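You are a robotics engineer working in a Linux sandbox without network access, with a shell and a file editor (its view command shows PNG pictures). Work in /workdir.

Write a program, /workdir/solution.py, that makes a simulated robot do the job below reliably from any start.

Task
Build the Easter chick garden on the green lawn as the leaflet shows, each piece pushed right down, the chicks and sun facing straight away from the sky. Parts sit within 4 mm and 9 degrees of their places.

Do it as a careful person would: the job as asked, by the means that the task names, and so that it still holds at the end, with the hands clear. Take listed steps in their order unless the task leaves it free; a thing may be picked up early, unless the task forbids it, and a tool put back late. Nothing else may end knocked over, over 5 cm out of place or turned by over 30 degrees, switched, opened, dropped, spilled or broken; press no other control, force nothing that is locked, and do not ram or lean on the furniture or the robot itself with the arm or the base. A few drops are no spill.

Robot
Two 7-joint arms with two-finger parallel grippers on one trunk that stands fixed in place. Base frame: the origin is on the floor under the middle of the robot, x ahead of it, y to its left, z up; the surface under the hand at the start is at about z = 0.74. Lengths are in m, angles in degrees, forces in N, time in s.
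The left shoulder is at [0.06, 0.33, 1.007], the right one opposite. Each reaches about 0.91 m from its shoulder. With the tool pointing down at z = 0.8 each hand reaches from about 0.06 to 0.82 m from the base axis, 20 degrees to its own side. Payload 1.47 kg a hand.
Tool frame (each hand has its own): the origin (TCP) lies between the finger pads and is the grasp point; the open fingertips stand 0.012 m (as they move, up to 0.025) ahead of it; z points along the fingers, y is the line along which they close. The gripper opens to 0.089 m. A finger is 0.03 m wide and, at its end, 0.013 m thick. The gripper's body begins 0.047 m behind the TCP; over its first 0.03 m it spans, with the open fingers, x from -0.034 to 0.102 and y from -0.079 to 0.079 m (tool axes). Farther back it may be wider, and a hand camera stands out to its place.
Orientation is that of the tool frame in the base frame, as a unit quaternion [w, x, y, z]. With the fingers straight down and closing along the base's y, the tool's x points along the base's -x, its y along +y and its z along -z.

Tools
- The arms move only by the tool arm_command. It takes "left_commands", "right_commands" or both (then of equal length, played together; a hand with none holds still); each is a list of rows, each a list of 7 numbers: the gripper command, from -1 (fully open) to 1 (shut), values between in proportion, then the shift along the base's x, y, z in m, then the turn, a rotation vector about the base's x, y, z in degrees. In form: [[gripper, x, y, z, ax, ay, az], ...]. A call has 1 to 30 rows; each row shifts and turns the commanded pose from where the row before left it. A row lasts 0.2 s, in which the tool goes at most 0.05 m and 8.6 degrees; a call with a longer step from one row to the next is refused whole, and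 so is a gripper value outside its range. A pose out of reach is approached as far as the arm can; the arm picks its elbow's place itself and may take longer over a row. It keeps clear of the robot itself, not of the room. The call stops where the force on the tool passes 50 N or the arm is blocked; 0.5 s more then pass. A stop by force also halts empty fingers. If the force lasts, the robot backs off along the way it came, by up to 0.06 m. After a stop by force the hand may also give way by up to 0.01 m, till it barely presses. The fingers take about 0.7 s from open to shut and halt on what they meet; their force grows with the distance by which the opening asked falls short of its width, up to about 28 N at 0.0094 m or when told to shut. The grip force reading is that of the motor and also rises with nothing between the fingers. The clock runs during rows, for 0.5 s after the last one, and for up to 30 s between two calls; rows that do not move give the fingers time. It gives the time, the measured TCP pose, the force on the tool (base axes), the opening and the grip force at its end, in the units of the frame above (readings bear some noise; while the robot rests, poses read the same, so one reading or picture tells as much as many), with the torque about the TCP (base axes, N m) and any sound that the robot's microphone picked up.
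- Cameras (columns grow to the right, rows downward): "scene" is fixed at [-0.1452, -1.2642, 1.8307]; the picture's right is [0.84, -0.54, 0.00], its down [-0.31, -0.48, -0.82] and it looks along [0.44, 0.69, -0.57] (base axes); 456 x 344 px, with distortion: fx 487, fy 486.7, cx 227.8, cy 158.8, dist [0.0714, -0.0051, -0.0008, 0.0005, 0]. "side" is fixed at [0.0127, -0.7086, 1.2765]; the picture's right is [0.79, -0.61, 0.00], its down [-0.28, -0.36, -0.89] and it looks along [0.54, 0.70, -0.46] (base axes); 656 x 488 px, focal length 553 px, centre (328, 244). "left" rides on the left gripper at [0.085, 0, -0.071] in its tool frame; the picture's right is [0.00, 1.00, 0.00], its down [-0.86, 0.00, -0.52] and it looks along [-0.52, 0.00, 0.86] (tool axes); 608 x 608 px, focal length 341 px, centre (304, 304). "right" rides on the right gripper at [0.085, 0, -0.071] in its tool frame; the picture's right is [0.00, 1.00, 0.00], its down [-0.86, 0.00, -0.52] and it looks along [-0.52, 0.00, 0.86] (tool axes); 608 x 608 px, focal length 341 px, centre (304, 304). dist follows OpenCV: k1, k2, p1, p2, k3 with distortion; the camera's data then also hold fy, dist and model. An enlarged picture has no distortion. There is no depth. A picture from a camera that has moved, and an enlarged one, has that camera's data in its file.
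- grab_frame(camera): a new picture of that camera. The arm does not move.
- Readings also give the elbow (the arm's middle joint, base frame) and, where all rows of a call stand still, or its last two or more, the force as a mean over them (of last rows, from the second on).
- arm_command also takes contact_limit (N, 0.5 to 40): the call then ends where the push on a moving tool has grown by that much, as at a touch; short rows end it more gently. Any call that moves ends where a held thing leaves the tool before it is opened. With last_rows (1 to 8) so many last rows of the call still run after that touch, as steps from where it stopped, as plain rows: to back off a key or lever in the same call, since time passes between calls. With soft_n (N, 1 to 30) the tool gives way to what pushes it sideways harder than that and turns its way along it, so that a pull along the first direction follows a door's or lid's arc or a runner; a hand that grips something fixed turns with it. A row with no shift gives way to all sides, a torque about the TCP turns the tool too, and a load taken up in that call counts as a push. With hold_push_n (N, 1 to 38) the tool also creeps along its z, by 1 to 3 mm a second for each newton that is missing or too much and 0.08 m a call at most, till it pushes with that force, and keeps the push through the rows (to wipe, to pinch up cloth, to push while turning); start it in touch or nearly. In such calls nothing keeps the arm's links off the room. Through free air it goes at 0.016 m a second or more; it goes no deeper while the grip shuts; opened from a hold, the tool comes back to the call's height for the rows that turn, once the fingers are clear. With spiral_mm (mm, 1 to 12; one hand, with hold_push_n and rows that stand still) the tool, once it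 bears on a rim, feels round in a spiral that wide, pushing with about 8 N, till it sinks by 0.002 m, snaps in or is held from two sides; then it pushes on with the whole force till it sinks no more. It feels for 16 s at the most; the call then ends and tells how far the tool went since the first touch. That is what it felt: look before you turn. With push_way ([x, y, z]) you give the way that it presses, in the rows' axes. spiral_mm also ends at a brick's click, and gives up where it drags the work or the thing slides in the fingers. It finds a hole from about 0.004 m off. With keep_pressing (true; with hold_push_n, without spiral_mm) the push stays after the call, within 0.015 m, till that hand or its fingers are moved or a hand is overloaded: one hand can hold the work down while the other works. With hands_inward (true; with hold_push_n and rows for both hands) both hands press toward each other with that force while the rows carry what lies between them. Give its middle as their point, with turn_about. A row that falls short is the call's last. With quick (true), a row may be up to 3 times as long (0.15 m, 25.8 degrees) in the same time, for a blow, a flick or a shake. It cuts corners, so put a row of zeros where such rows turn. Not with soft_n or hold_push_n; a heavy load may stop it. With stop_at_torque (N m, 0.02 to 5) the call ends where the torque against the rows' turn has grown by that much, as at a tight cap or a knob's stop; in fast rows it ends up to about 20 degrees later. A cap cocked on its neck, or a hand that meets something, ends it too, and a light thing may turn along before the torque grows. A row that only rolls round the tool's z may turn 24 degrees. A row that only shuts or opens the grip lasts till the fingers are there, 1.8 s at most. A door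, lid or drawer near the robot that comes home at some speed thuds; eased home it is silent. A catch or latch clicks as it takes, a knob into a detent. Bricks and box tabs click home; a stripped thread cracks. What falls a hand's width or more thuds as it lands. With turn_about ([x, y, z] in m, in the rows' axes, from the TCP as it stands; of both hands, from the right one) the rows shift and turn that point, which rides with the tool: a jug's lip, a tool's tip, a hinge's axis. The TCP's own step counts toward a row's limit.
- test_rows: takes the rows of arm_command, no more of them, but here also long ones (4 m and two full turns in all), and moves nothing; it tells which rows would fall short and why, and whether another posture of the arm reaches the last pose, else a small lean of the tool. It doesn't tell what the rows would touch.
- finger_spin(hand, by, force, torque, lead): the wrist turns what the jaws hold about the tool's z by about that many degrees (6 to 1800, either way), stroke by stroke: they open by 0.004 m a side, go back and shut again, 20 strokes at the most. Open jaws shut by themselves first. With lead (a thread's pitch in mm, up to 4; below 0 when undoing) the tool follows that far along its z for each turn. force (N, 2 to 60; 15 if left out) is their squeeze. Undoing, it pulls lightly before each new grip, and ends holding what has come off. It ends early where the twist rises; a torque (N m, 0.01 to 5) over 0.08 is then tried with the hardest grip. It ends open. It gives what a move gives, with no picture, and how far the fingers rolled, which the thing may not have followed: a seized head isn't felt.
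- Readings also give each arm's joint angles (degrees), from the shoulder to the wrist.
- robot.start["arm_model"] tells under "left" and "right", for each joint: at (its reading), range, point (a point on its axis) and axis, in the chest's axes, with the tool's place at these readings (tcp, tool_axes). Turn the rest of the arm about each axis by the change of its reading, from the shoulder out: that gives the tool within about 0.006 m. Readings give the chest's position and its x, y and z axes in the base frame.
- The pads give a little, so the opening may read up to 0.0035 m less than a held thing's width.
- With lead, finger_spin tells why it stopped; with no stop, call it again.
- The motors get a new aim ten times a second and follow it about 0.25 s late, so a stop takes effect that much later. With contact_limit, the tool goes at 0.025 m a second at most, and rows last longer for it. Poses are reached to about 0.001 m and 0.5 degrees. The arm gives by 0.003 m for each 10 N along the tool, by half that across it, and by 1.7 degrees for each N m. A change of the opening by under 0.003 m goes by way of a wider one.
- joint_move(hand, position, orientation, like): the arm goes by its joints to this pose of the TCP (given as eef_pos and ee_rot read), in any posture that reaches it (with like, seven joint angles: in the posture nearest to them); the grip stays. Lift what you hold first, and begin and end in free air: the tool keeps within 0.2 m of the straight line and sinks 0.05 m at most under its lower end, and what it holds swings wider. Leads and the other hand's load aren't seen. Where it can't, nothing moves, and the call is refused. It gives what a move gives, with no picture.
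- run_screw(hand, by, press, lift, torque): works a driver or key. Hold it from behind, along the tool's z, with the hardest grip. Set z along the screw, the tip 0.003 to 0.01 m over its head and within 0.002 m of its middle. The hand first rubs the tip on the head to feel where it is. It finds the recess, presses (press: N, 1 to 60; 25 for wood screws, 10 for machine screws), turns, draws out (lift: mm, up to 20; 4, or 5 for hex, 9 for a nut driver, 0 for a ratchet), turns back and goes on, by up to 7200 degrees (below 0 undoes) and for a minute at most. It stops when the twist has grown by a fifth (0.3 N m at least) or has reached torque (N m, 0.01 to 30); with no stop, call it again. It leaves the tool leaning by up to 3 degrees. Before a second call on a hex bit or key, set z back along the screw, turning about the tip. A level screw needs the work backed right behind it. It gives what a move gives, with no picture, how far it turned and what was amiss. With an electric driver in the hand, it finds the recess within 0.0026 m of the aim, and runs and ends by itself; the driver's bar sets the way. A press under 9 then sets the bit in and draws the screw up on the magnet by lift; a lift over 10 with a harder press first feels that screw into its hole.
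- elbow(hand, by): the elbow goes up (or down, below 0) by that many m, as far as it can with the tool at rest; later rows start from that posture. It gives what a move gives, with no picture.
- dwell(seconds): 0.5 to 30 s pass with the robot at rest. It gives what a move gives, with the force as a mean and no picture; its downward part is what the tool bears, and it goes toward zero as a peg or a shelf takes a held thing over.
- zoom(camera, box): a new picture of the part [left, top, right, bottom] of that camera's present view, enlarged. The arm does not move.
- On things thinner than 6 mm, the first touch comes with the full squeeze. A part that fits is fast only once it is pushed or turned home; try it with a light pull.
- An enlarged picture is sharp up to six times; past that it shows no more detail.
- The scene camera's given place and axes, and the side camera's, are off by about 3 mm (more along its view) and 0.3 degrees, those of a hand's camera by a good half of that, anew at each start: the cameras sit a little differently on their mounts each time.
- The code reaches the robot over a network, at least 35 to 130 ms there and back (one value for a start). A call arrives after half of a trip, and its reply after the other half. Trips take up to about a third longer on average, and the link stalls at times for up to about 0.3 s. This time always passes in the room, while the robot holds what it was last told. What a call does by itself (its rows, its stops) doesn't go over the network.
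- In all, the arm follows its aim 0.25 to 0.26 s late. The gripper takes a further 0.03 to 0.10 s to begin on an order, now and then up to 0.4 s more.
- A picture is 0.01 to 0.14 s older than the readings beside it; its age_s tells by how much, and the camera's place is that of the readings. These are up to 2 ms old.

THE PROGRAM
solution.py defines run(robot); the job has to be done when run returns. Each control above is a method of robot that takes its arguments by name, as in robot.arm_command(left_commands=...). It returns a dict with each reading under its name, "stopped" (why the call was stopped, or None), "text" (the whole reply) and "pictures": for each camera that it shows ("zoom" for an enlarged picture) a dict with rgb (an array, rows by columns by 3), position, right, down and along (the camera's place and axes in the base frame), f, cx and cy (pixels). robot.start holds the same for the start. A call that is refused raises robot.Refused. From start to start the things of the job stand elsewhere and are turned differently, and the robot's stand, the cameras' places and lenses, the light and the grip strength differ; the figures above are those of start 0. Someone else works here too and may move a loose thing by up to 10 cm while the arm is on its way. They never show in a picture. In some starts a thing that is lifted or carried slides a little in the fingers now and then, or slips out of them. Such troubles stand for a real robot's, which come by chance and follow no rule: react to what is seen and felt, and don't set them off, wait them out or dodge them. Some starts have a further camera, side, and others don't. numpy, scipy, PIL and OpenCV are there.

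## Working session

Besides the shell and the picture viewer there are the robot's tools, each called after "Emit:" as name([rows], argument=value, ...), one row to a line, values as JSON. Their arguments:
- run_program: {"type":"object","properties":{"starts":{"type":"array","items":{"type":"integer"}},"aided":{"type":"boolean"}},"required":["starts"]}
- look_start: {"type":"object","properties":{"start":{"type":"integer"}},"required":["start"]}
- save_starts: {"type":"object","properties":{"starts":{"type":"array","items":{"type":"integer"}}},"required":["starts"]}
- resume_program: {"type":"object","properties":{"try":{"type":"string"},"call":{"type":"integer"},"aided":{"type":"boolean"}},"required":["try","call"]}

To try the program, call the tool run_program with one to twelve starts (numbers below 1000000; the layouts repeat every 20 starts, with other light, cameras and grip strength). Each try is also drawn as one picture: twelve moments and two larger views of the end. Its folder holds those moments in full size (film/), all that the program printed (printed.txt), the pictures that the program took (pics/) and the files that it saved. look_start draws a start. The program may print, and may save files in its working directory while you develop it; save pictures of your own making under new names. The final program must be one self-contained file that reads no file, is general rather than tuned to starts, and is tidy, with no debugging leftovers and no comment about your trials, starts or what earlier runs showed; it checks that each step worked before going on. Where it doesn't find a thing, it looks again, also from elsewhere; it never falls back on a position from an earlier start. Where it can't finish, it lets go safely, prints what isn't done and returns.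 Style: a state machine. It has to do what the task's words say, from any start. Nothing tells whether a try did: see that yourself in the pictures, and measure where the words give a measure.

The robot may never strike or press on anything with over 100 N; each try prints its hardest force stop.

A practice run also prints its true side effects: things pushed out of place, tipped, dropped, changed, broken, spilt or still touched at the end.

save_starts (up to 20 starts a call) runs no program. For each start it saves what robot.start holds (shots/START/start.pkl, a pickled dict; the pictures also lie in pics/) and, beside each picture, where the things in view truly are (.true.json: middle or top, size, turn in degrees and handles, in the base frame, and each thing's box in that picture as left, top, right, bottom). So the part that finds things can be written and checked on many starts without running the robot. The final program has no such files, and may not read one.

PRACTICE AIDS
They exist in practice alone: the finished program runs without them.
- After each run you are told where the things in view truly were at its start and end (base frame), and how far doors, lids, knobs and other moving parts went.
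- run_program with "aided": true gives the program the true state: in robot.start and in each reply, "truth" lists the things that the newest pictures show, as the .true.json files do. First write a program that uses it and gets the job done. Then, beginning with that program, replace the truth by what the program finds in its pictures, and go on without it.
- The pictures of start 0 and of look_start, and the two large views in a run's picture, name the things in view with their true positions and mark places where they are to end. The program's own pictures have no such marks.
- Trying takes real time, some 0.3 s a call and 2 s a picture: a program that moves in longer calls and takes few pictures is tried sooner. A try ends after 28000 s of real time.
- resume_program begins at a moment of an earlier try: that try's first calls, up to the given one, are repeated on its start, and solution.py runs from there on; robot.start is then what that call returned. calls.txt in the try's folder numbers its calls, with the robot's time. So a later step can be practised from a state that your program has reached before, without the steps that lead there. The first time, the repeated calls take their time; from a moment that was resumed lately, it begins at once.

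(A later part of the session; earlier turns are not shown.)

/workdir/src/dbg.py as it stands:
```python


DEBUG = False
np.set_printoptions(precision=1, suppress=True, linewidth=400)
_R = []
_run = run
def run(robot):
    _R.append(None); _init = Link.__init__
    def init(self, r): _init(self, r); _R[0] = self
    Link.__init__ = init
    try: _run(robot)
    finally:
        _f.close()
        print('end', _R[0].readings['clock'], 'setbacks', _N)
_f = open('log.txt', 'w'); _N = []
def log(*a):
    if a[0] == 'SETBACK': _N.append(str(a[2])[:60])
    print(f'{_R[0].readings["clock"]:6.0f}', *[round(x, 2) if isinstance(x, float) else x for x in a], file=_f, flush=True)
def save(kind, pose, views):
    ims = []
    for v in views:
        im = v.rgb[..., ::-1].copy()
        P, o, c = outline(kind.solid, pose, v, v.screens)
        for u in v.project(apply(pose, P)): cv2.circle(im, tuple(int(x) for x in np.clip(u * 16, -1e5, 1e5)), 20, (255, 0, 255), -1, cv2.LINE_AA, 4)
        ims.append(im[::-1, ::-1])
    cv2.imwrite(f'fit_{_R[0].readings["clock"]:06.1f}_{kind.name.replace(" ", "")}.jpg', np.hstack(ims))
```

```bash
cd /workdir && ls && cat build.sh && wc -l src/* && cat src/p1.py src/p2.py
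```

```text
__pycache__
an1.py
an2.py
an3.py
an4.py
best4.pkl
build.sh
dev
lib0.py
lib1.py
mont.py
pics
pp.sh
runs
shots
solution.py
src
start0
sv.py
sv2.py
v
cd /workdir && cat src/p[1-9].py src/dbg.py > solution.py && python -m py_compile solution.py && wc -l solution.py
   26 src/dbg.py
   72 src/p1.py
  177 src/p2.py
  241 src/p3.py
   76 src/p4.py
  165 src/p5.py
  376 src/p6.py
 1133 total
"""Builds the Easter chick garden.

Lengths are in mm, angles in degrees, and a pose is a 4 x 4 matrix in the base frame.
"""
import itertools
from dataclasses import dataclass
from functools import cached_property

import cv2
import numpy as np
from numpy.linalg import inv, norm
from scipy import ndimage
from scipy.optimize import least_squares
from scipy.spatial import ConvexHull, cKDTree
from scipy.spatial.transform import Rotation


# ---------------------------------------------------------------- poses

def shift(x=0, y=0, z=0):
    pose = np.eye(4)
    pose[:3, 3] = x, y, z
    return pose


def spin(vector):
    pose = np.eye(4)
    pose[:3, :3] = Rotation.from_rotvec(vector, degrees=True).as_matrix()
    return pose


def turn(axis, angle):
    return spin(np.eye(3)['xyz'.index(axis)] * angle)


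def twist(six):
    return shift(*six[:3]) @ spin(six[3:6])


def rotvec(pose):
    return Rotation.from_matrix(pose[:3, :3]).as_rotvec(degrees=True)


def apply(pose, points):
    return np.asarray(points) @ pose[:3, :3].T + pose[:3, 3]


def unit(vectors):
    return vectors / norm(vectors, axis=-1, keepdims=True)


def wrap(angle, period=360):
    return (angle + period / 2) % period - period / 2


def yaw_of(pose):
    """The turn about z that is left when the lean is taken out."""
    return np.degrees(np.arctan2(pose[1, 0] - pose[0, 1], pose[0, 0] + pose[1, 1]))


def lean_of(pose):
    return np.degrees(np.arccos(np.clip(pose[2, 2], -1, 1)))


def span(half, step):
    return np.arange(-int(half / step), int(half / step) + 1) * step


def grid(xs, ys, zs):
    return np.array(list(itertools.product(xs, ys, zs)), float)


# ---------------------------------------------------------------- the kit

PLAIN = ''   # the colour of parts that pictures are not asked about


class Solid:
    """A thing made of convex parts, each given as (colour, corners)."""

    def __init__(self, parts):
        hulls = [ConvexHull(corners) for _, corners in parts]
        faces = [np.unique(hull.equations.round(6), axis=0) for hull in hulls]
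        self.colours = np.array([colour for colour, _ in parts])
        self.parts = [hull.points[hull.vertices] for hull in hulls]
        self.corners = np.vstack(self.parts)
        self.low, self.high = self.corners.min(0), self.corners.max(0)
        self.faces = np.vstack(faces)
        self.first_face = np.cumsum([0] + [len(f) for f in faces[:-1]])
        self.hulls = hulls

    def cast(self, pose, eye, rays):
        """How far each ray (row) goes till it meets each part (column)."""
        slope = rays @ pose[:3, :3] @ self.faces[:, :3].T
        reach = -(self.faces @ np.r_[apply(inv(pose), eye), 1]) / (slope + 1e-12)
        enter = np.maximum.reduceat(np.where(slope < 0, reach, 0), self.first_face, axis=1)
        leave = np.minimum.reduceat(np.where(slope >= 0, reach, np.inf), self.first_face, axis=1)
        return np.where(enter < leave, enter, np.inf)

    @cached_property
    def skin(self):
        """Points spread over the outer surface, as {colour: (points, normals)}."""
        dice, skin = np.random.default_rng(0), {}
        for colour in sorted(set(self.colours)):
            hulls = [hull for hull, c in zip(self.hulls, self.colours) if c == colour]
            facets = np.vstack([hull.points[hull.simplices] for hull in hulls])
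            normals = np.vstack([hull.equations[:, :3] for hull in hulls])
            area = norm(np.cross(facets[:, 1] - facets[:, 0], facets[:, 2] - facets[:, 0]), axis=1)
            drawn = dice.choice(len(area), 2000, p=area / area.sum())
            points = np.einsum('nk,nkd->nd', dice.dirichlet((1, 1, 1), 2000), facets[drawn])
            depth = (points + .01 * normals[drawn]) @ self.faces[:, :3].T + self.faces[:, 3]
            outer = np.maximum.reduceat(depth, self.first_face, axis=1).min(1) > 0
            skin[colour] = points[outer], normals[drawn][outer]
        return skin

    @cached_property
    def cloud(self):
        """The outer surface, thinned to a point every few mm."""
        points = np.vstack([self.corners] + [points for points, _ in self.skin.values()])
        return points[np.unique((points / 4).round(), axis=0, return_index=True)[1]]


def lathe(*profile, sides=20):
    angles = np.arange(sides) * 2 * np.pi / sides
    return np.array([(r * np.cos(a), r * np.sin(a), z) for z, r in profile for a in angles])


def ball(centre, radius, lowest=-90):
    angles = np.radians(np.linspace(lowest, 90, 9))
    return lathe(*zip(radius * np.sin(angles), radius * np.cos(angles))) + centre


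def peg(depth, top=1):
    return lathe((-depth, 1.7), (2.5 - depth, 3), (top, 3), sides=12)


def plate(outline, faces):
    return np.array([(x, y, z) for x, z in outline for y in faces], float)


def pickets(colour, faces):
    return [(colour, plate([(x - 6, 1), (x + 6, 1), (x + 6, 47), (x, 55), (x - 6, 47)], faces))
            for x in np.linspace(-49, 49, 6)]


def pair(colour, corners):
    return [(colour, np.array(corners) * (side, 1, 1)) for side in (-1, 1)]


@dataclass(eq=False)
class Kind:
    """A sort of piece. Its origin lies where it is seated; z is up and it faces along -y."""
    name: str
    solid: Solid
    grip_height: float
    grip_width: float
    closing: tuple = tuple(range(0, 360, 15))   # turns from y at which the fingers may close
    period: int = 0                             # turn after which it looks the same; 0 if round
    flat: bool = False                          # stands on a tab in a slot, not on a peg

    @property
    def depth(self):
        return -self.solid.low[2]

    @property
    def colour(self):
        return self.solid.colours[0]


def tulip(colour):
    blossom = lathe((28, 3), (31, 8.5), (37, 11.2), (46, 11.2), (54, 9.5))
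    return Kind(colour + ' tulip', Solid([(colour, blossom), ('green', peg(16, 29))]), 44, 22)


RED, PURPLE, PINK = tulip('red'), tulip('purple'), tulip('pink')
NEST = Kind('nest', Solid([
    ('raffia', lathe((0, 16), (4, 22), (8, 25.5), (17, 25.5), (21, 23.5))),
    ('wood', peg(14))]), 15, 50)
EGG = Kind('egg', Solid([
    ('blue', lathe((0, 8), (4, 11.5), (9, 14), (15, 15), (22, 14.4), (28, 12.8), (33, 10.2),
                   (37, 6.8), (39.3, 3.5), (40.2, 0))),
    ('wood', peg(9.7))]), 26, 30)
SUN = Kind('sun', Solid([
    ('gold', apply(shift(z=100) @ turn('x', 90), lathe((-4, 19.5), (4, 19.5)))),
    *[('gold', apply(shift(z=100) @ turn('y', angle), plate([(-4, 18), (4, 18), (0, 28.5)], (-1, 1))))
      for angle in range(0, 360, 30)],
    ('green', lathe((0, 11), (3, 11), (7, 9), (10, 4))),
    ('wood', peg(14, 82))]), 102, 8, (0, 180), 180)
SKY = Kind('sky', Solid([
    ('blue', grid((-125, 125), (-2.5, 2.5), (-16, 124))),
    ('green', grid((-125, 125), (-2.55, -2.5), (-16, 11))),
    (PLAIN, grid((-125, 125), (-2.55, -2.5), (11, 21)))]), 108, 5, (0, 180), 360, True)
BODY = Kind('chick body', Solid([
    ('yellow', lathe((0, 12), (4, 16.3), (10, 19.5), (18, 20.7), (26, 19.8), (33, 17.2),
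                     (39, 13), (44.3, 7.8))),
    *pair('yellow', [(x, y, z) for x in (21, 23)
                     for y, z in ((-9.5, 20), (-6, 27), (2, 29.5), (19, 20), (-2, 12.5), (-7, 14))]),
    ('yellow', [(x, y, z) for x in (-2, 2) for y, z in ((16, 20), (16, 29), (30, 34.5), (30, 32))]),
    *pair('orange', [(x, y, z) for z in (0, 2) for x, y in ((6.5, -10), (11.3, -21), (18.7, -23))]),
    *pair('orange', [(x, y, z) for z in (0, 2) for x, y in ((6.5, -10), (11.3, -21), (6.5, -26.5))]),
    ('wood', peg(13.7))]), 24, 46, (90, 270), 360)
HEAD = Kind('chick head', Solid([
    ('yellow', ball((0, 0, 13.3), 15.9, -57)),
    ('orange', [(-4.8, -14.5, 12.3), (4.8, -14.5, 12.3), (0, -14.5, 7.5), (0, -14.5, 17.1),
                (0, -25.5, 12.3)]),
    *pair(PLAIN, ball((7.4, -11, 20.3), 3.4)),
    ('wood', peg(13))]), 17, 31, (90, 270, 75, 105, 255, 285), 360)
WICKET = Kind('wicket', Solid([
    ('pink', plate([(-23, -16), (23, -16), (23, 45), (8, 54), (-8, 54), (-23, 45)], (-1.5, 1.5)))]),
    46, 3, (0, 180), 180, True)
PANEL = Kind('fence panel', Solid([
    *pickets('light', (-1.5, -1.4)), *pickets('light', (1.4, 1.5)), *pickets('dark', (-1.4, 1.4)),
    *[('light', grid((-49, 49), (-1.5, 1.5), rail)) for rail in ((11, 18), (31, 38))],
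    (PLAIN, grid((-55, 55), (-1.5, 1.5), (-16, 1)))]), 44, 3, (0, 180), 180, True)

# The leaflet, step by step: piece, its place in the lawn's frame (the sky is toward +y), its turn.
LEAFLET = [
    (NEST, (-4, 50, 0), 0), (EGG, (-4, 50, 13.5), 0), (SUN, (108, 68, 0), 0), (SKY, (0, 98, 0), 0),
    (RED, (-112, 60, 0), 0), (PURPLE, (-62, 62, 0), 0), (PINK, (55, 60, 0), 0),
    (PURPLE, (-112, -60, 0), 0), (RED, (112, -60, 0), 0),
    (BODY, (-72, -5, 0), 0), (BODY, (72, -5, 0), 0), (BODY, (0, -40, 0), 0),
    (HEAD, (-72, -5, 44.3), 0), (HEAD, (72, -5, 44.3), 0), (HEAD, (0, -40, 44.3), 0),
    (WICKET, (0, -98, 0), 0), (PANEL, (-88, -98, 0), 0), (PANEL, (88, -98, 0), 0),
    (PANEL, (-148, -5, 0), 90), (PANEL, (148, -5, 0), 90)]
HOLES = np.array([place for kind, place, _ in LEAFLET if not kind.flat and place[2] == 0], float)
LAWN = Solid([('green', grid((-160, 160), (-110, 110), (-40, 0)))])
TABLE_HEIGHT, LAWN_HEIGHT, TRAY_HEIGHT = 740, 40, 27


# ---------------------------------------------------------------- the hands

def hand_boxes(gap):
    """The gripper as boxes in the tool frame, each (low corner, high corner), the pads first."""
    half, tip = gap / 2, np.interp(gap, (30, 50, 70, 89), (25, 23.5, 19.5, 12))
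    fingers = [((-16, half, tip - 39), (16, half + 6.5, tip)),
               ((-8, half, tip - 39), (8, half + 13, tip - 6)),
               ((-14, half, -47), (14, half + 32, tip - 39)),
               ((-7, 50, -88), (7, 87, -42))]
    boxes = [np.sort(np.array(box) * (1, side, 1), axis=0) for box in fingers for side in (-1, 1)]
    return np.array(boxes + [((-26, -50, -150), (26, 50, -47)), ((-38, -50, -260), (38, 50, -75)),
                             ((-57, -30, -119), (-32, 30, -82)), ((30, -13, -99), (111, 13, -65))])


def hand_solid(gap):
    """What of the gripper stands in the cameras' way."""
    return Solid([('black' if index < 4 else PLAIN, grid(*box.T))
                  for index, box in enumerate(hand_boxes(gap)[:9])])
```

```bash
cd /workdir && cat src/p3.py src/p4.py
```

```text
# ---------------------------------------------------------------- seeing

# Hue, how far it may be off, and the least saturation.
HUES = {'red': (2, 12, .55), 'orange': (24, 12, .5), 'raffia': (24, 9, .4), 'wood': (34, 16, .17),
        'gold': (38, 13, .66), 'yellow': (52, 12, .45), 'green': (115, 30, .28),
        'blue': (214, 22, .28), 'purple': (274, 22, .28), 'pink': (338, 20, .22)}


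def ramp(values, zero, one):
    return np.clip((values - zero) / (one - zero), 0, 1)


class View:
    """A picture from a hand camera, with the pose that it was taken from."""

    def __init__(self, picture, mount, screens=()):
        self.rgb = picture['rgb']
        self.nominal = shift(*np.array(picture['position']) * 1000)
        self.nominal[:3, :3] = np.array([picture['right'], picture['down'], picture['along']]).T
        self.pose = self.nominal @ mount
        self.focal = picture['f']
        self.centre = np.array([picture['cx'], picture['cy']]) - .5
        self.size = self.rgb.shape[0]
        self.screens = list(screens)
        self.maps = {}

    @property
    def eye(self):
        return self.pose[:3, 3]

    @cached_property
    def hsv(self):
        rgb = cv2.GaussianBlur(self.rgb.astype(np.float32) / 255, (0, 0), .6)
        grey = rgb[(rgb.min(2) > .7 * rgb.max(2)) & (rgb.max(2) > .3)]
        if len(grey) > .05 * self.size ** 2:
            cast = np.median(grey / grey.mean(1, keepdims=True), axis=0)
            rgb = rgb / cast
        return cv2.split(cv2.cvtColor(rgb, cv2.COLOR_RGB2HSV))

    def likeness(self, colour):
        """For each pixel, from 0 to 1, how much it looks like that colour."""
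        if colour not in self.maps:
            hue, saturation, value = self.hsv
            if colour in HUES:
                middle, width, least = HUES[colour]
                like = (ramp(abs(wrap(hue - middle)), width + 4, width - 4) * ramp(value, .08, .14)
                        * ramp(saturation, least - .1, least + .1))
            elif colour == 'black':
                like = ramp(value, .45, .25) * ramp(saturation, .45, .3)
            else:
                contrast = value / (cv2.GaussianBlur(value, (0, 0), self.focal / 80) + .01)
                like = (ramp(contrast, 1, .8) if colour == 'dark'
                        else ramp(contrast, 1, 1.15) * ramp(saturation, .4, .25))
            self.maps[colour] = like.astype(np.float32)
        return self.maps[colour]

    def project(self, points):
        local = (points - self.eye) @ self.pose[:3, :3]
        return self.centre + self.focal * local[..., :2] / np.maximum(local[..., 2:], 1)

    def rays(self, pixels):
        return unit(np.c_[(pixels - self.centre) / self.focal, np.ones(len(pixels))] @ self.pose[:3, :3].T)

    def on_plane(self, pixels, plane):
        """Where the pixels' rays meet the plane z = 0 of a pose, as x and y of that pose."""
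        eye, rays = apply(inv(plane), self.eye), self.rays(pixels) @ plane[:3, :3]
        return (eye - rays * eye[2] / rays[:, 2:])[:, :2]

    def inside(self, pixels):
        return ((pixels > 2) & (pixels < self.size - 3)).all(-1)

    def shows(self, points):
        """Whether the points are in the picture, beside the open fingers and not too far off."""
        pixels = self.project(points)
        across, down = ((pixels - self.centre) / self.focal).T
        return (self.inside(pixels) & (down < np.where(abs(across) < .3, .7, .1))
                & (norm(points - self.eye, axis=-1) < 1.3 * self.focal))

    def read(self, colour, pixels):
        return ndimage.map_coordinates(self.likeness(colour), (pixels[..., 1], pixels[..., 0]), order=1)


def vote(solid, views, attitude, offsets, floor=-np.inf):
    """For each offset of the solid: how far its surface above floor shows the right colours."""
    total, middle = np.zeros(len(offsets)), apply(attitude, (solid.low + solid.high) / 2)
    for view in views:
        seen = view.shows(offsets + middle)
        origins = ((offsets[seen] + middle - view.eye) @ view.pose[:3, :3]).astype(np.float32)
        toward_eye = -unit(origins) * (300 / origins[:, 2:]) ** 2
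        for colour in solid.skin.keys() - {PLAIN}:
            points, normals = solid.skin[colour]
            above = np.nonzero(points[:, 2] > floor)[0][:60]
            arms = ((apply(attitude, points[above]) - middle) @ view.pose[:3, :3]).astype(np.float32)
            facing = toward_eye @ (normals[above] @ attitude[:3, :3].T @ view.pose[:3, :3]).T.astype(np.float32)
            scale = view.focal / (origins[:, 2:] + arms[:, 2])
            column, row = (np.clip((origins[:, k, None] + arms[:, k]) * scale + float(view.centre[k] + .5),
                                   0, view.size - 1).astype(np.int32) for k in (0, 1))
            total[seen] += (np.maximum(facing, 0) * (view.likeness(colour)[row, column] - .25)).sum(1)
    return total


def best_vote(solid, views, attitudes, offsets, floor=-np.inf):
    """For each offset: the best vote over the attitudes, and which attitude got it."""
    votes = np.array([vote(solid, views, attitude, offsets, floor) for attitude in attitudes])
    return votes.max(0), votes.argmax(0)


def outline(solid, pose, view, screens):
    """Points of the solid at which the view should show one of its colours ending.

    Gives the points (solid's frame), the outward directions in the picture and the colours.
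    screens are the (solid, pose) of other things, which may hide it.
    """
    pixels_per_mm = view.focal / norm(pose[:3, 3] - view.eye)
    points, outward, colours = [], [], []
    for colour, corners in zip(solid.colours, solid.parts):
        pixels = view.project(apply(pose, corners))
        hull = cv2.convexHull(pixels.astype(np.float32), returnPoints=False)[:, 0]
        hull = np.r_[hull, hull[0]]
        edges = np.diff(pixels[hull], axis=0)
        along = np.r_[0, np.cumsum(norm(edges, axis=1))]
        marks = np.arange(.5, count := int(np.clip(along[-1] / pixels_per_mm / 1.5, 6, 120))) * along[-1] / count
        points.append(np.stack([np.interp(marks, along, axis) for axis in corners[hull].T], 1))
        outward.append(unit(edges[np.searchsorted(along, marks) - 1]) @ [[0, -1], [1, 0]])
        colours += [colour] * count
    points, outward, colours = np.vstack(points), np.vstack(outward), np.array(colours)
    pixels = view.project(apply(pose, points))
    keep = view.inside(pixels) & (colours != PLAIN)
    for side in (-1, 1):
        rays = view.rays(pixels + side * .7 * pixels_per_mm * outward)
        reach = solid.cast(pose, view.eye, rays)
        met = np.where(np.isfinite(reach.min(1)), solid.colours[reach.argmin(1)], 'nothing')
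        keep &= (met == colours) if side < 0 else (met != colours) & (met != PLAIN)
        for screen, place in screens:
            keep &= screen.cast(place, view.eye, rays).min(1) > norm(apply(pose, points) - view.eye, axis=1)
    return points[keep], outward[keep], colours[keep]


def find_edges(view, pixels, outward, colours, reach):
    """Along each outward line: the pixel where the colour ends, and how clearly it does."""
    steps = np.arange(-reach - 2, reach + 2, .5)
    lines = pixels[:, None] + steps[:, None] * outward[:, None]
    like = np.zeros(lines.shape[:2])
    for colour in set(colours):
        like[colours == colour] = view.read(colour, lines[colours == colour])
    drop = np.maximum(like[:, :-8] + like[:, 2:-6] - like[:, 6:-2] - like[:, 8:], 0) / 2
    steps = steps[4:-4]
    rating = drop * np.exp(-(steps / reach) ** 2 / 2)
    peak = steps[rating.argmax(1)]
    share = drop ** 2 * (abs(steps - peak[:, None]) <= 2) + 1e-9
    return pixels + outward * (share @ steps / share.sum(1))[:, None], drop[np.arange(len(drop)), rating.argmax(1)]


def fit(solid, guess, views, screens, freedom):
    """Lays the solid's outline on the pictures.

    freedom tells how far each shift and turn of the guess may be off, and screens(view) what may
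    hide the solid. Gives the pose and the share of the outline that the pictures bear out.
    """
    change, freedom = np.zeros(6), np.array(freedom, float)
    for reach in (5, 3, 2, 1.2, 1.2):
        pose, matches = guess @ twist(change), []
        for view in views:
            points, outward, colours = outline(solid, pose, view, screens(view))
            if len(points):
                scale = view.focal / norm(pose[:3, 3] - view.eye)
                edges, clear = find_edges(view, view.project(apply(pose, points)), outward, colours,
                                          max(reach * scale, 2.5))
                matches.append((view, points, outward / scale, edges, clear))
        if sum(len(match[1]) for match in matches) < 12:
            return guess, 0
        clear = np.concatenate([match[4] for match in matches])

        def misses(x):
            return np.concatenate([((view.project(apply(guess @ twist(x), points)) - edges) * outward).sum(1)
                                   for view, points, outward, edges, _ in matches])

        slopes = np.array([misses(change + 1e-3 * e) - misses(change) for e in np.eye(6)]).T / 1e-3
        for _ in range(6):
            miss = misses(change)
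            weight = ramp(clear, .15, .6) / (1 + (miss / (.3 * reach)) ** 2)
            change = change - np.linalg.solve((slopes.T * weight) @ slopes + np.diag(freedom ** -2.),
                                              slopes.T @ (weight * miss) + change / freedom ** 2)
    return guess @ twist(change), np.sum((clear > .25) & (abs(misses(change)) < 1)) / (len(clear) + 20)


def holes_in(view):
    """The middles of the small round dark spots that green surrounds."""
    brightness = view.rgb[..., 1].astype(float)
    green = view.likeness('green') > .5
    if green.sum() < 1000:
        return np.zeros((0, 2))
    green &= brightness > .55 * np.median(brightness[green])
    spots = []
    for x, y, w, h, area in cv2.connectedComponentsWithStats((~green).astype(np.uint8))[2][1:]:
        if (area >= max(10, .55 * w * h) and max(w, h) <= min(2 * min(w, h), .05 * view.focal)
                and view.inside(np.array([(x - 1, y - 1), (x + w + 1, y + h + 1)])).all()):
            patch = brightness[y - 3:y + h + 3, x - 3:x + w + 3]
            darkness = ramp(patch / np.median(np.r_[patch[0], patch[-1]]), .85, .4)
            if darkness.sum() > 8:
                spots.append(np.array(ndimage.center_of_mass(darkness))[::-1] + (x - 3, y - 3))
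    return np.array(spots).reshape(-1, 2)


def match_lawn(view):
    """The lawn's rough pose from the pattern of its holes, or None."""
    level = TABLE_HEIGHT + LAWN_HEIGHT
    spots = view.on_plane(holes_in(view), shift(z=level)) @ (1, 1j)
    pattern = HOLES[:, :2] @ (1, 1j)
    best, lawn = 7.5, None
    for (a, b), (p, q) in itertools.product(itertools.combinations(spots, 2), itertools.permutations(pattern, 2)):
        factor = (b - a) / (q - p)
        if abs(abs(factor) - 1) < .15:
            rating = ramp(abs((a + factor * (pattern - p))[:, None] - spots).min(1), 5, 2).sum()
            if rating > best:
                middle = np.array([(a - factor * p).real, (a - factor * p).imag, level])
                best = rating
                lawn = shift(*view.eye + (middle - view.eye) / abs(factor)) @ turn('z', np.angle(factor, deg=True))
    return lawn


def calibrate(views, lawn):
    """From one hand's views of the holes: the lawn's pose, the camera's true mount and the misfit."""
    sightings = []
    for view in views:
        pixels = holes_in(view)
        gaps = norm(view.on_plane(pixels, lawn)[:, None] - HOLES[:, :2], axis=2)
        near = gaps.min(1) < 12
        sightings.append((view, pixels[near], HOLES[gaps.argmin(1)[near], :2]))

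    def misses(x):
        for view in views:
            view.pose = view.nominal @ twist(x[6:])
        return np.concatenate([(view.on_plane(pixels, lawn @ twist(x)) - holes).ravel()
                               for view, pixels, holes in sightings] + [.02 * x[6:]])

    x = least_squares(misses, np.zeros(12), loss='soft_l1', f_scale=.1).x
    enough = sum(len(pixels) >= 4 for _, pixels, _ in sightings) >= 3
    return lawn @ twist(x), twist(x[6:]), np.median(abs(misses(x))) if enough else np.inf


# ---------------------------------------------------------------- finding pieces

TABLE = np.arange(260, 830, 4.), np.arange(-560, 560, 4.)   # where the arms can get at things
GROUND = Solid([(PLAIN, grid((-400, 400), (-400, 400), (-40, 0)))])
SURE = .3                                                   # share of an outline that must be seen
STANDING = 5, 5, 2, 1, 1, 10                                # freedom of a piece in its hole


@dataclass(eq=False)
class Piece:
    kind: Kind
    pose: np.ndarray
    support: float = 0

    @property
    def points(self):
        return apply(self.pose, self.kind.solid.cloud)

    def overlaps(self, other):
        return cKDTree(self.points).query(other.points)[0].min() < 3


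def yaws(kind, half=180):
    """Turns about z, fine enough for a vote."""
    if not kind.period:
        return [np.eye(4)]
    step = np.clip(200 / kind.solid.high[0], 2, 10)
    return [turn('z', angle) for angle in span(min(half, kind.period / 2), step)]


def locate(kind, guess, views, others, slack=6):
    """The piece that stands about where it was guessed."""
    views = [view for view in views if view.shows(apply(guess, (0, 0, kind.grip_height / 2)))]
    attitudes = [guess @ yaw for yaw in yaws(kind, 10 if kind.flat else 180)]
    offsets = grid(span(max(slack, .4 * kind.solid.high[0]), 1.5), span(slack, 1.5), [0]) @ guess[:3, :3].T
    votes, which = best_vote(kind.solid, views, attitudes, offsets, floor=0)
    guess = shift(*offsets[votes.argmax()]) @ attitudes[which[votes.argmax()]]
    screens = [(other.kind.solid, other.pose) for other in others
               if norm(other.pose[:3, 3] - guess[:3, 3]) < 200] + [(GROUND, guess)]
    return Piece(kind, *fit(kind.solid, guess, views, lambda view: screens + view.screens, STANDING))


def search(kind, views, level, others, count):
    """Up to count pieces of a kind that stand at that level, besides the others."""
    cells = grid(*TABLE, [level])
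    middles = cells + (0, 0, kind.grip_height)
    shown, seen = np.zeros(len(cells)), np.zeros(len(cells))
    for view in views:
        inside = view.shows(middles)
        near = cv2.dilate(view.likeness(kind.colour), np.ones((int(view.focal / 50),) * 2))
        shown[inside] += near[tuple(view.project(middles[inside]).astype(int).T[::-1])] > .5
        seen += inside
    likely = (shown >= 2) & (shown >= .6 * seen)
    attitudes = yaws(kind)
    votes, which = np.zeros(len(cells)), np.zeros(len(cells), int)
    votes[likely], which[likely] = best_vote(kind.solid, views, attitudes, cells[likely], floor=0)
    peaks = votes - .7 * ndimage.gaussian_filter(votes.clip(0).reshape(len(TABLE[0]), -1), 4).ravel()
    cells, which, peaks = cells[votes > 2], which[votes > 2], peaks[votes > 2]
    found = []
    for _ in range(count):
        left, candidates = peaks.copy(), []
        for other in others + found:
            left[cKDTree(other.points[:, :2]).query(cells[:, :2])[0] < 8] = 0
        while len(candidates) < 5 and left.max(initial=0) > 0:
            best = left.argmax()
            left[norm(cells - cells[best], axis=1) < 15] = 0
            candidates.append(locate(kind, shift(*cells[best]) @ attitudes[which[best]], views, others + found))
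        if DEBUG: print('      ', kind.name, [(*p.pose[:2, 3].round().tolist(), round(yaw_of(p.pose)), round(float(p.support), 2)) for p in candidates])
        candidates = [piece for piece in candidates
                      if piece.support > SURE and not any(piece.overlaps(other) for other in others + found)]
        if not candidates:
            break
        found.append(max(candidates, key=lambda piece: piece.support))
    return found
```

```bash
cd /workdir && cat src/p5.py src/dbg.py
```

```text
# ---------------------------------------------------------------- the arms

DOWN = turn('y', 180)
SHOULDER = np.array([60, 330, 1007])


class Setback(Exception):
    """A step did not go as it should."""


def tool_pose(place, heading, pitch=0):
    """Fingers down, then swung by pitch toward the heading; the camera is on the far side from it."""
    return shift(*place) @ turn('z', heading) @ turn('y', -pitch) @ DOWN


def hand_corners(gap):
    return np.vstack([grid(*box.T) for box in hand_boxes(gap)])


def clearance(pose, gap, points):
    """How near the gripper comes to the points on its way straight down to the pose."""
    points = points[norm(points[:, :2] - pose[:2, 3], axis=1) < 170]
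    local = apply(inv(pose), np.vstack([points - (0, 0, rise) for rise in (0, 20, 45, 80)]))
    boxes = hand_boxes(gap)[:, :, None]
    outside = np.maximum(boxes[:, 0] - local, local - boxes[:, 1]).clip(0)
    return np.sqrt((outside ** 2).sum(2).min(initial=1e4))


class Link:
    """The robot, and its latest readings."""

    def __init__(self, robot):
        self.robot, self.readings = robot, robot.start


class Arm:
    def __init__(self, link, name):
        self.link, self.name = link, name
        self.side = 1 if name == 'left' else -1
        self.shoulder = SHOULDER * (1, self.side, 1)
        self.command = -1.
        self.camera = View(link.readings['pictures'][name], np.eye(4))
        self.lens = inv(self.pose) @ self.camera.nominal
        self.mount = np.eye(4)      # how the camera really sits, against its given data
        self.lawn = None            # the lawn's pose as this arm measures it
        self.watch_error = None     # how far off the other hand's camera sees this hand

    def reading(self, key):
        return self.link.readings[f'{self.name}_{key}']

    @property
    def pose(self):
        w, x, y, z = self.reading('ee_rot')
        pose = shift(*np.array(self.reading('eef_pos')) * 1000)
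        pose[:3, :3] = Rotation.from_quat((x, y, z, w)).as_matrix()
        return pose

    @property
    def gap(self):
        return self.reading('finger_gap') * 1000

    @property
    def heading(self):
        """The tool's heading, counted in the turn that the wrist is in."""
        rough = self.bearing(self.pose) + self.side * (self.reading('joint angles')[6] + 185)
        return rough + wrap(yaw_of(self.pose @ DOWN) - rough)

    def bearing(self, pose):
        x, y, _ = pose[:3, 3] - self.shoulder
        return np.degrees(np.arctan2(y, x))

    def winding(self, pose):
        """How far the wrist is wound at a pose, from 0 to 360 between its stops."""
        return self.side * (yaw_of(pose @ DOWN) - self.bearing(pose)) % 360

    def unwound(self, pose, near):
        """The pose's heading, counted in a turn that the wrist can reach."""
        windings = self.winding(pose) + np.array([-360, 0, 360])
        headings = self.bearing(pose) + self.side * windings[(windings >= -25) & (windings <= 365)]
        return min(headings, key=lambda heading: abs(heading - near))

    def strain(self, pose):
        """0 for an easy pose, rising toward the end of the reach and the wrist's stops."""
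        to_shoulder = apply(inv(pose), self.shoulder) + (0, 0, 247)
        stretch = np.hypot(to_shoulder[2], norm(to_shoulder[:2]) - 76)
        near_stop = ramp(abs(wrap(self.winding(pose) + 5)), 25, 5)
        return np.inf if stretch > 635 else 10 * ramp(stretch, 590, 635) + 3 * near_stop

    def send(self, rows, **limits):
        """Plays the rows; tells whether they ended at a touch."""
        rows = [[self.command, *map(float, np.r_[row[:3] / 1000, row[3:]])] for row in np.array(rows, float)]
        for first in range(0, len(rows), 30):
            self.link.readings = self.link.robot.arm_command(
                **{self.name + '_commands': rows[first:first + 30]}, **limits)
            stopped = self.link.readings['stopped']
            if stopped and 'changed' in stopped and limits:
                return True
            if stopped:
                raise Setback(f'{self.name} arm: {stopped}')
        return False

    def rows(self, poses, step, pause):
        start, heading, rows = self.pose, self.heading, []
        for end in poses:
            new_heading = self.unwound(end, heading)
            lean, new_lean = (rotvec(turn('z', -h) @ p @ DOWN) for h, p in ((heading, start), (new_heading, end)))
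            way, angle = end[:3, 3] - start[:3, 3], np.hypot(new_heading - heading, norm(new_lean - lean))
            count = int(np.ceil(max(norm(way) / step, angle / min(8, step / 2), 1e-3)))
            turns = [turn('z', heading + share * (new_heading - heading)) @ spin(lean + share * (new_lean - lean))
                     for share in np.linspace(0, 1, count + 1)]
            rows += [np.r_[way / count, rotvec(b @ a.T)] for a, b in zip(turns, turns[1:])]
            rows += [np.zeros(6)] * (pause if count > 1 else 0)
            start, heading = end, new_heading
        return rows

    def move(self, *poses, step=45, still=1):
        """Through free air, by way of the poses."""
        self.send(self.rows(poses, step, 1) + [np.zeros(6)] * still)
        miss = inv(poses[-1]) @ self.pose
        if norm(miss[:3, 3]) > 8 or norm(rotvec(miss)) > 4:
            raise Setback(f'the {self.name} arm fell short {poses[-1][:3, 3].round()} {miss[:3, 3].round()} {rotvec(miss).round()} {self.reading("joint angles")}')

    def feel(self, *poses, step, limit):
        """Slowly by way of the poses; tells whether it stopped at a touch."""
        return self.send(self.rows(poses, step, 0), contact_limit=limit)

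    def settle(self, pose, point, tolerance):
        """Works a point (tool frame) closer to where the pose has it, within a tolerance for each axis."""
        for _ in range(4):
            miss = apply(pose, point) - apply(self.pose, point)
            askew = rotvec(pose @ inv(self.pose))
            if (abs(miss @ pose[:3, :3]) < tolerance).all() and norm(askew) < .8:
                break
            if norm(askew) >= .8:
                self.send([np.r_[pose[:3, 3] - self.pose[:3, 3], askew], np.zeros(6)])
            else:
                self.send([np.r_[.8 * miss, 0, 0, 0], np.zeros(6)])

    def set_opening(self, width):
        self.command = float(np.clip(1 - width / 44.5, -1, 1))

    def grip(self, width):
        self.set_opening(width)
        self.send([np.zeros(6)])

    def viewpoint(self, target, heading, elevation, distance):
        """The pose from which the camera looks past the fingers at the target."""
        pose = tool_pose((0, 0, 0), heading, 70 - elevation)
        ahead = self.lens[:3, 3] + distance * turn('y', -20)[:3, 2]
        return shift(*target - apply(pose, ahead)) @ pose

    def look(self, target=None, radius=None):
        """A picture; with a target, an enlarged one of that much around it."""
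        if target is None:
            picture = self.link.robot.grab_frame(camera=self.name)['pictures'][self.name]
        else:
            camera = self.camera
            camera.pose = self.pose @ self.lens @ self.mount
            half = int(np.clip(radius * camera.focal / norm(target - camera.eye), 51, camera.size // 2))
            x, y = np.clip(camera.project(target), half, camera.size - half).astype(int).tolist()
            picture = self.link.robot.zoom(
                camera=self.name, box=[x - half, y - half, x + half, y + half])['pictures']['zoom']
        return View(picture, self.mount, [(hand_solid(self.gap), self.pose)])




DEBUG = False
np.set_printoptions(precision=1, suppress=True, linewidth=400)
_R = []
_run = run
def run(robot):
    _R.append(None); _init = Link.__init__
    def init(self, r): _init(self, r); _R[0] = self
    Link.__init__ = init
    try: _run(robot)
    finally:
        _f.close()
        print('end', _R[0].readings['clock'], 'setbacks', _N)
_f = open('log.txt', 'w'); _N = []
def log(*a):
    if a[0] == 'SETBACK': _N.append(str(a[2])[:60])
    print(f'{_R[0].readings["clock"]:6.0f}', *[round(x, 2) if isinstance(x, float) else x for x in a], file=_f, flush=True)
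def save(kind, pose, views):
    ims = []
    for v in views:
        im = v.rgb[..., ::-1].copy()
        P, o, c = outline(kind.solid, pose, v, v.screens)
        for u in v.project(apply(pose, P)): cv2.circle(im, tuple(int(x) for x in np.clip(u * 16, -1e5, 1e5)), 20, (255, 0, 255), -1, cv2.LINE_AA, 4)
        ims.append(im[::-1, ::-1])
    cv2.imwrite(f'fit_{_R[0].readings["clock"]:06.1f}_{kind.name.replace(" ", "")}.jpg', np.hstack(ims))
```

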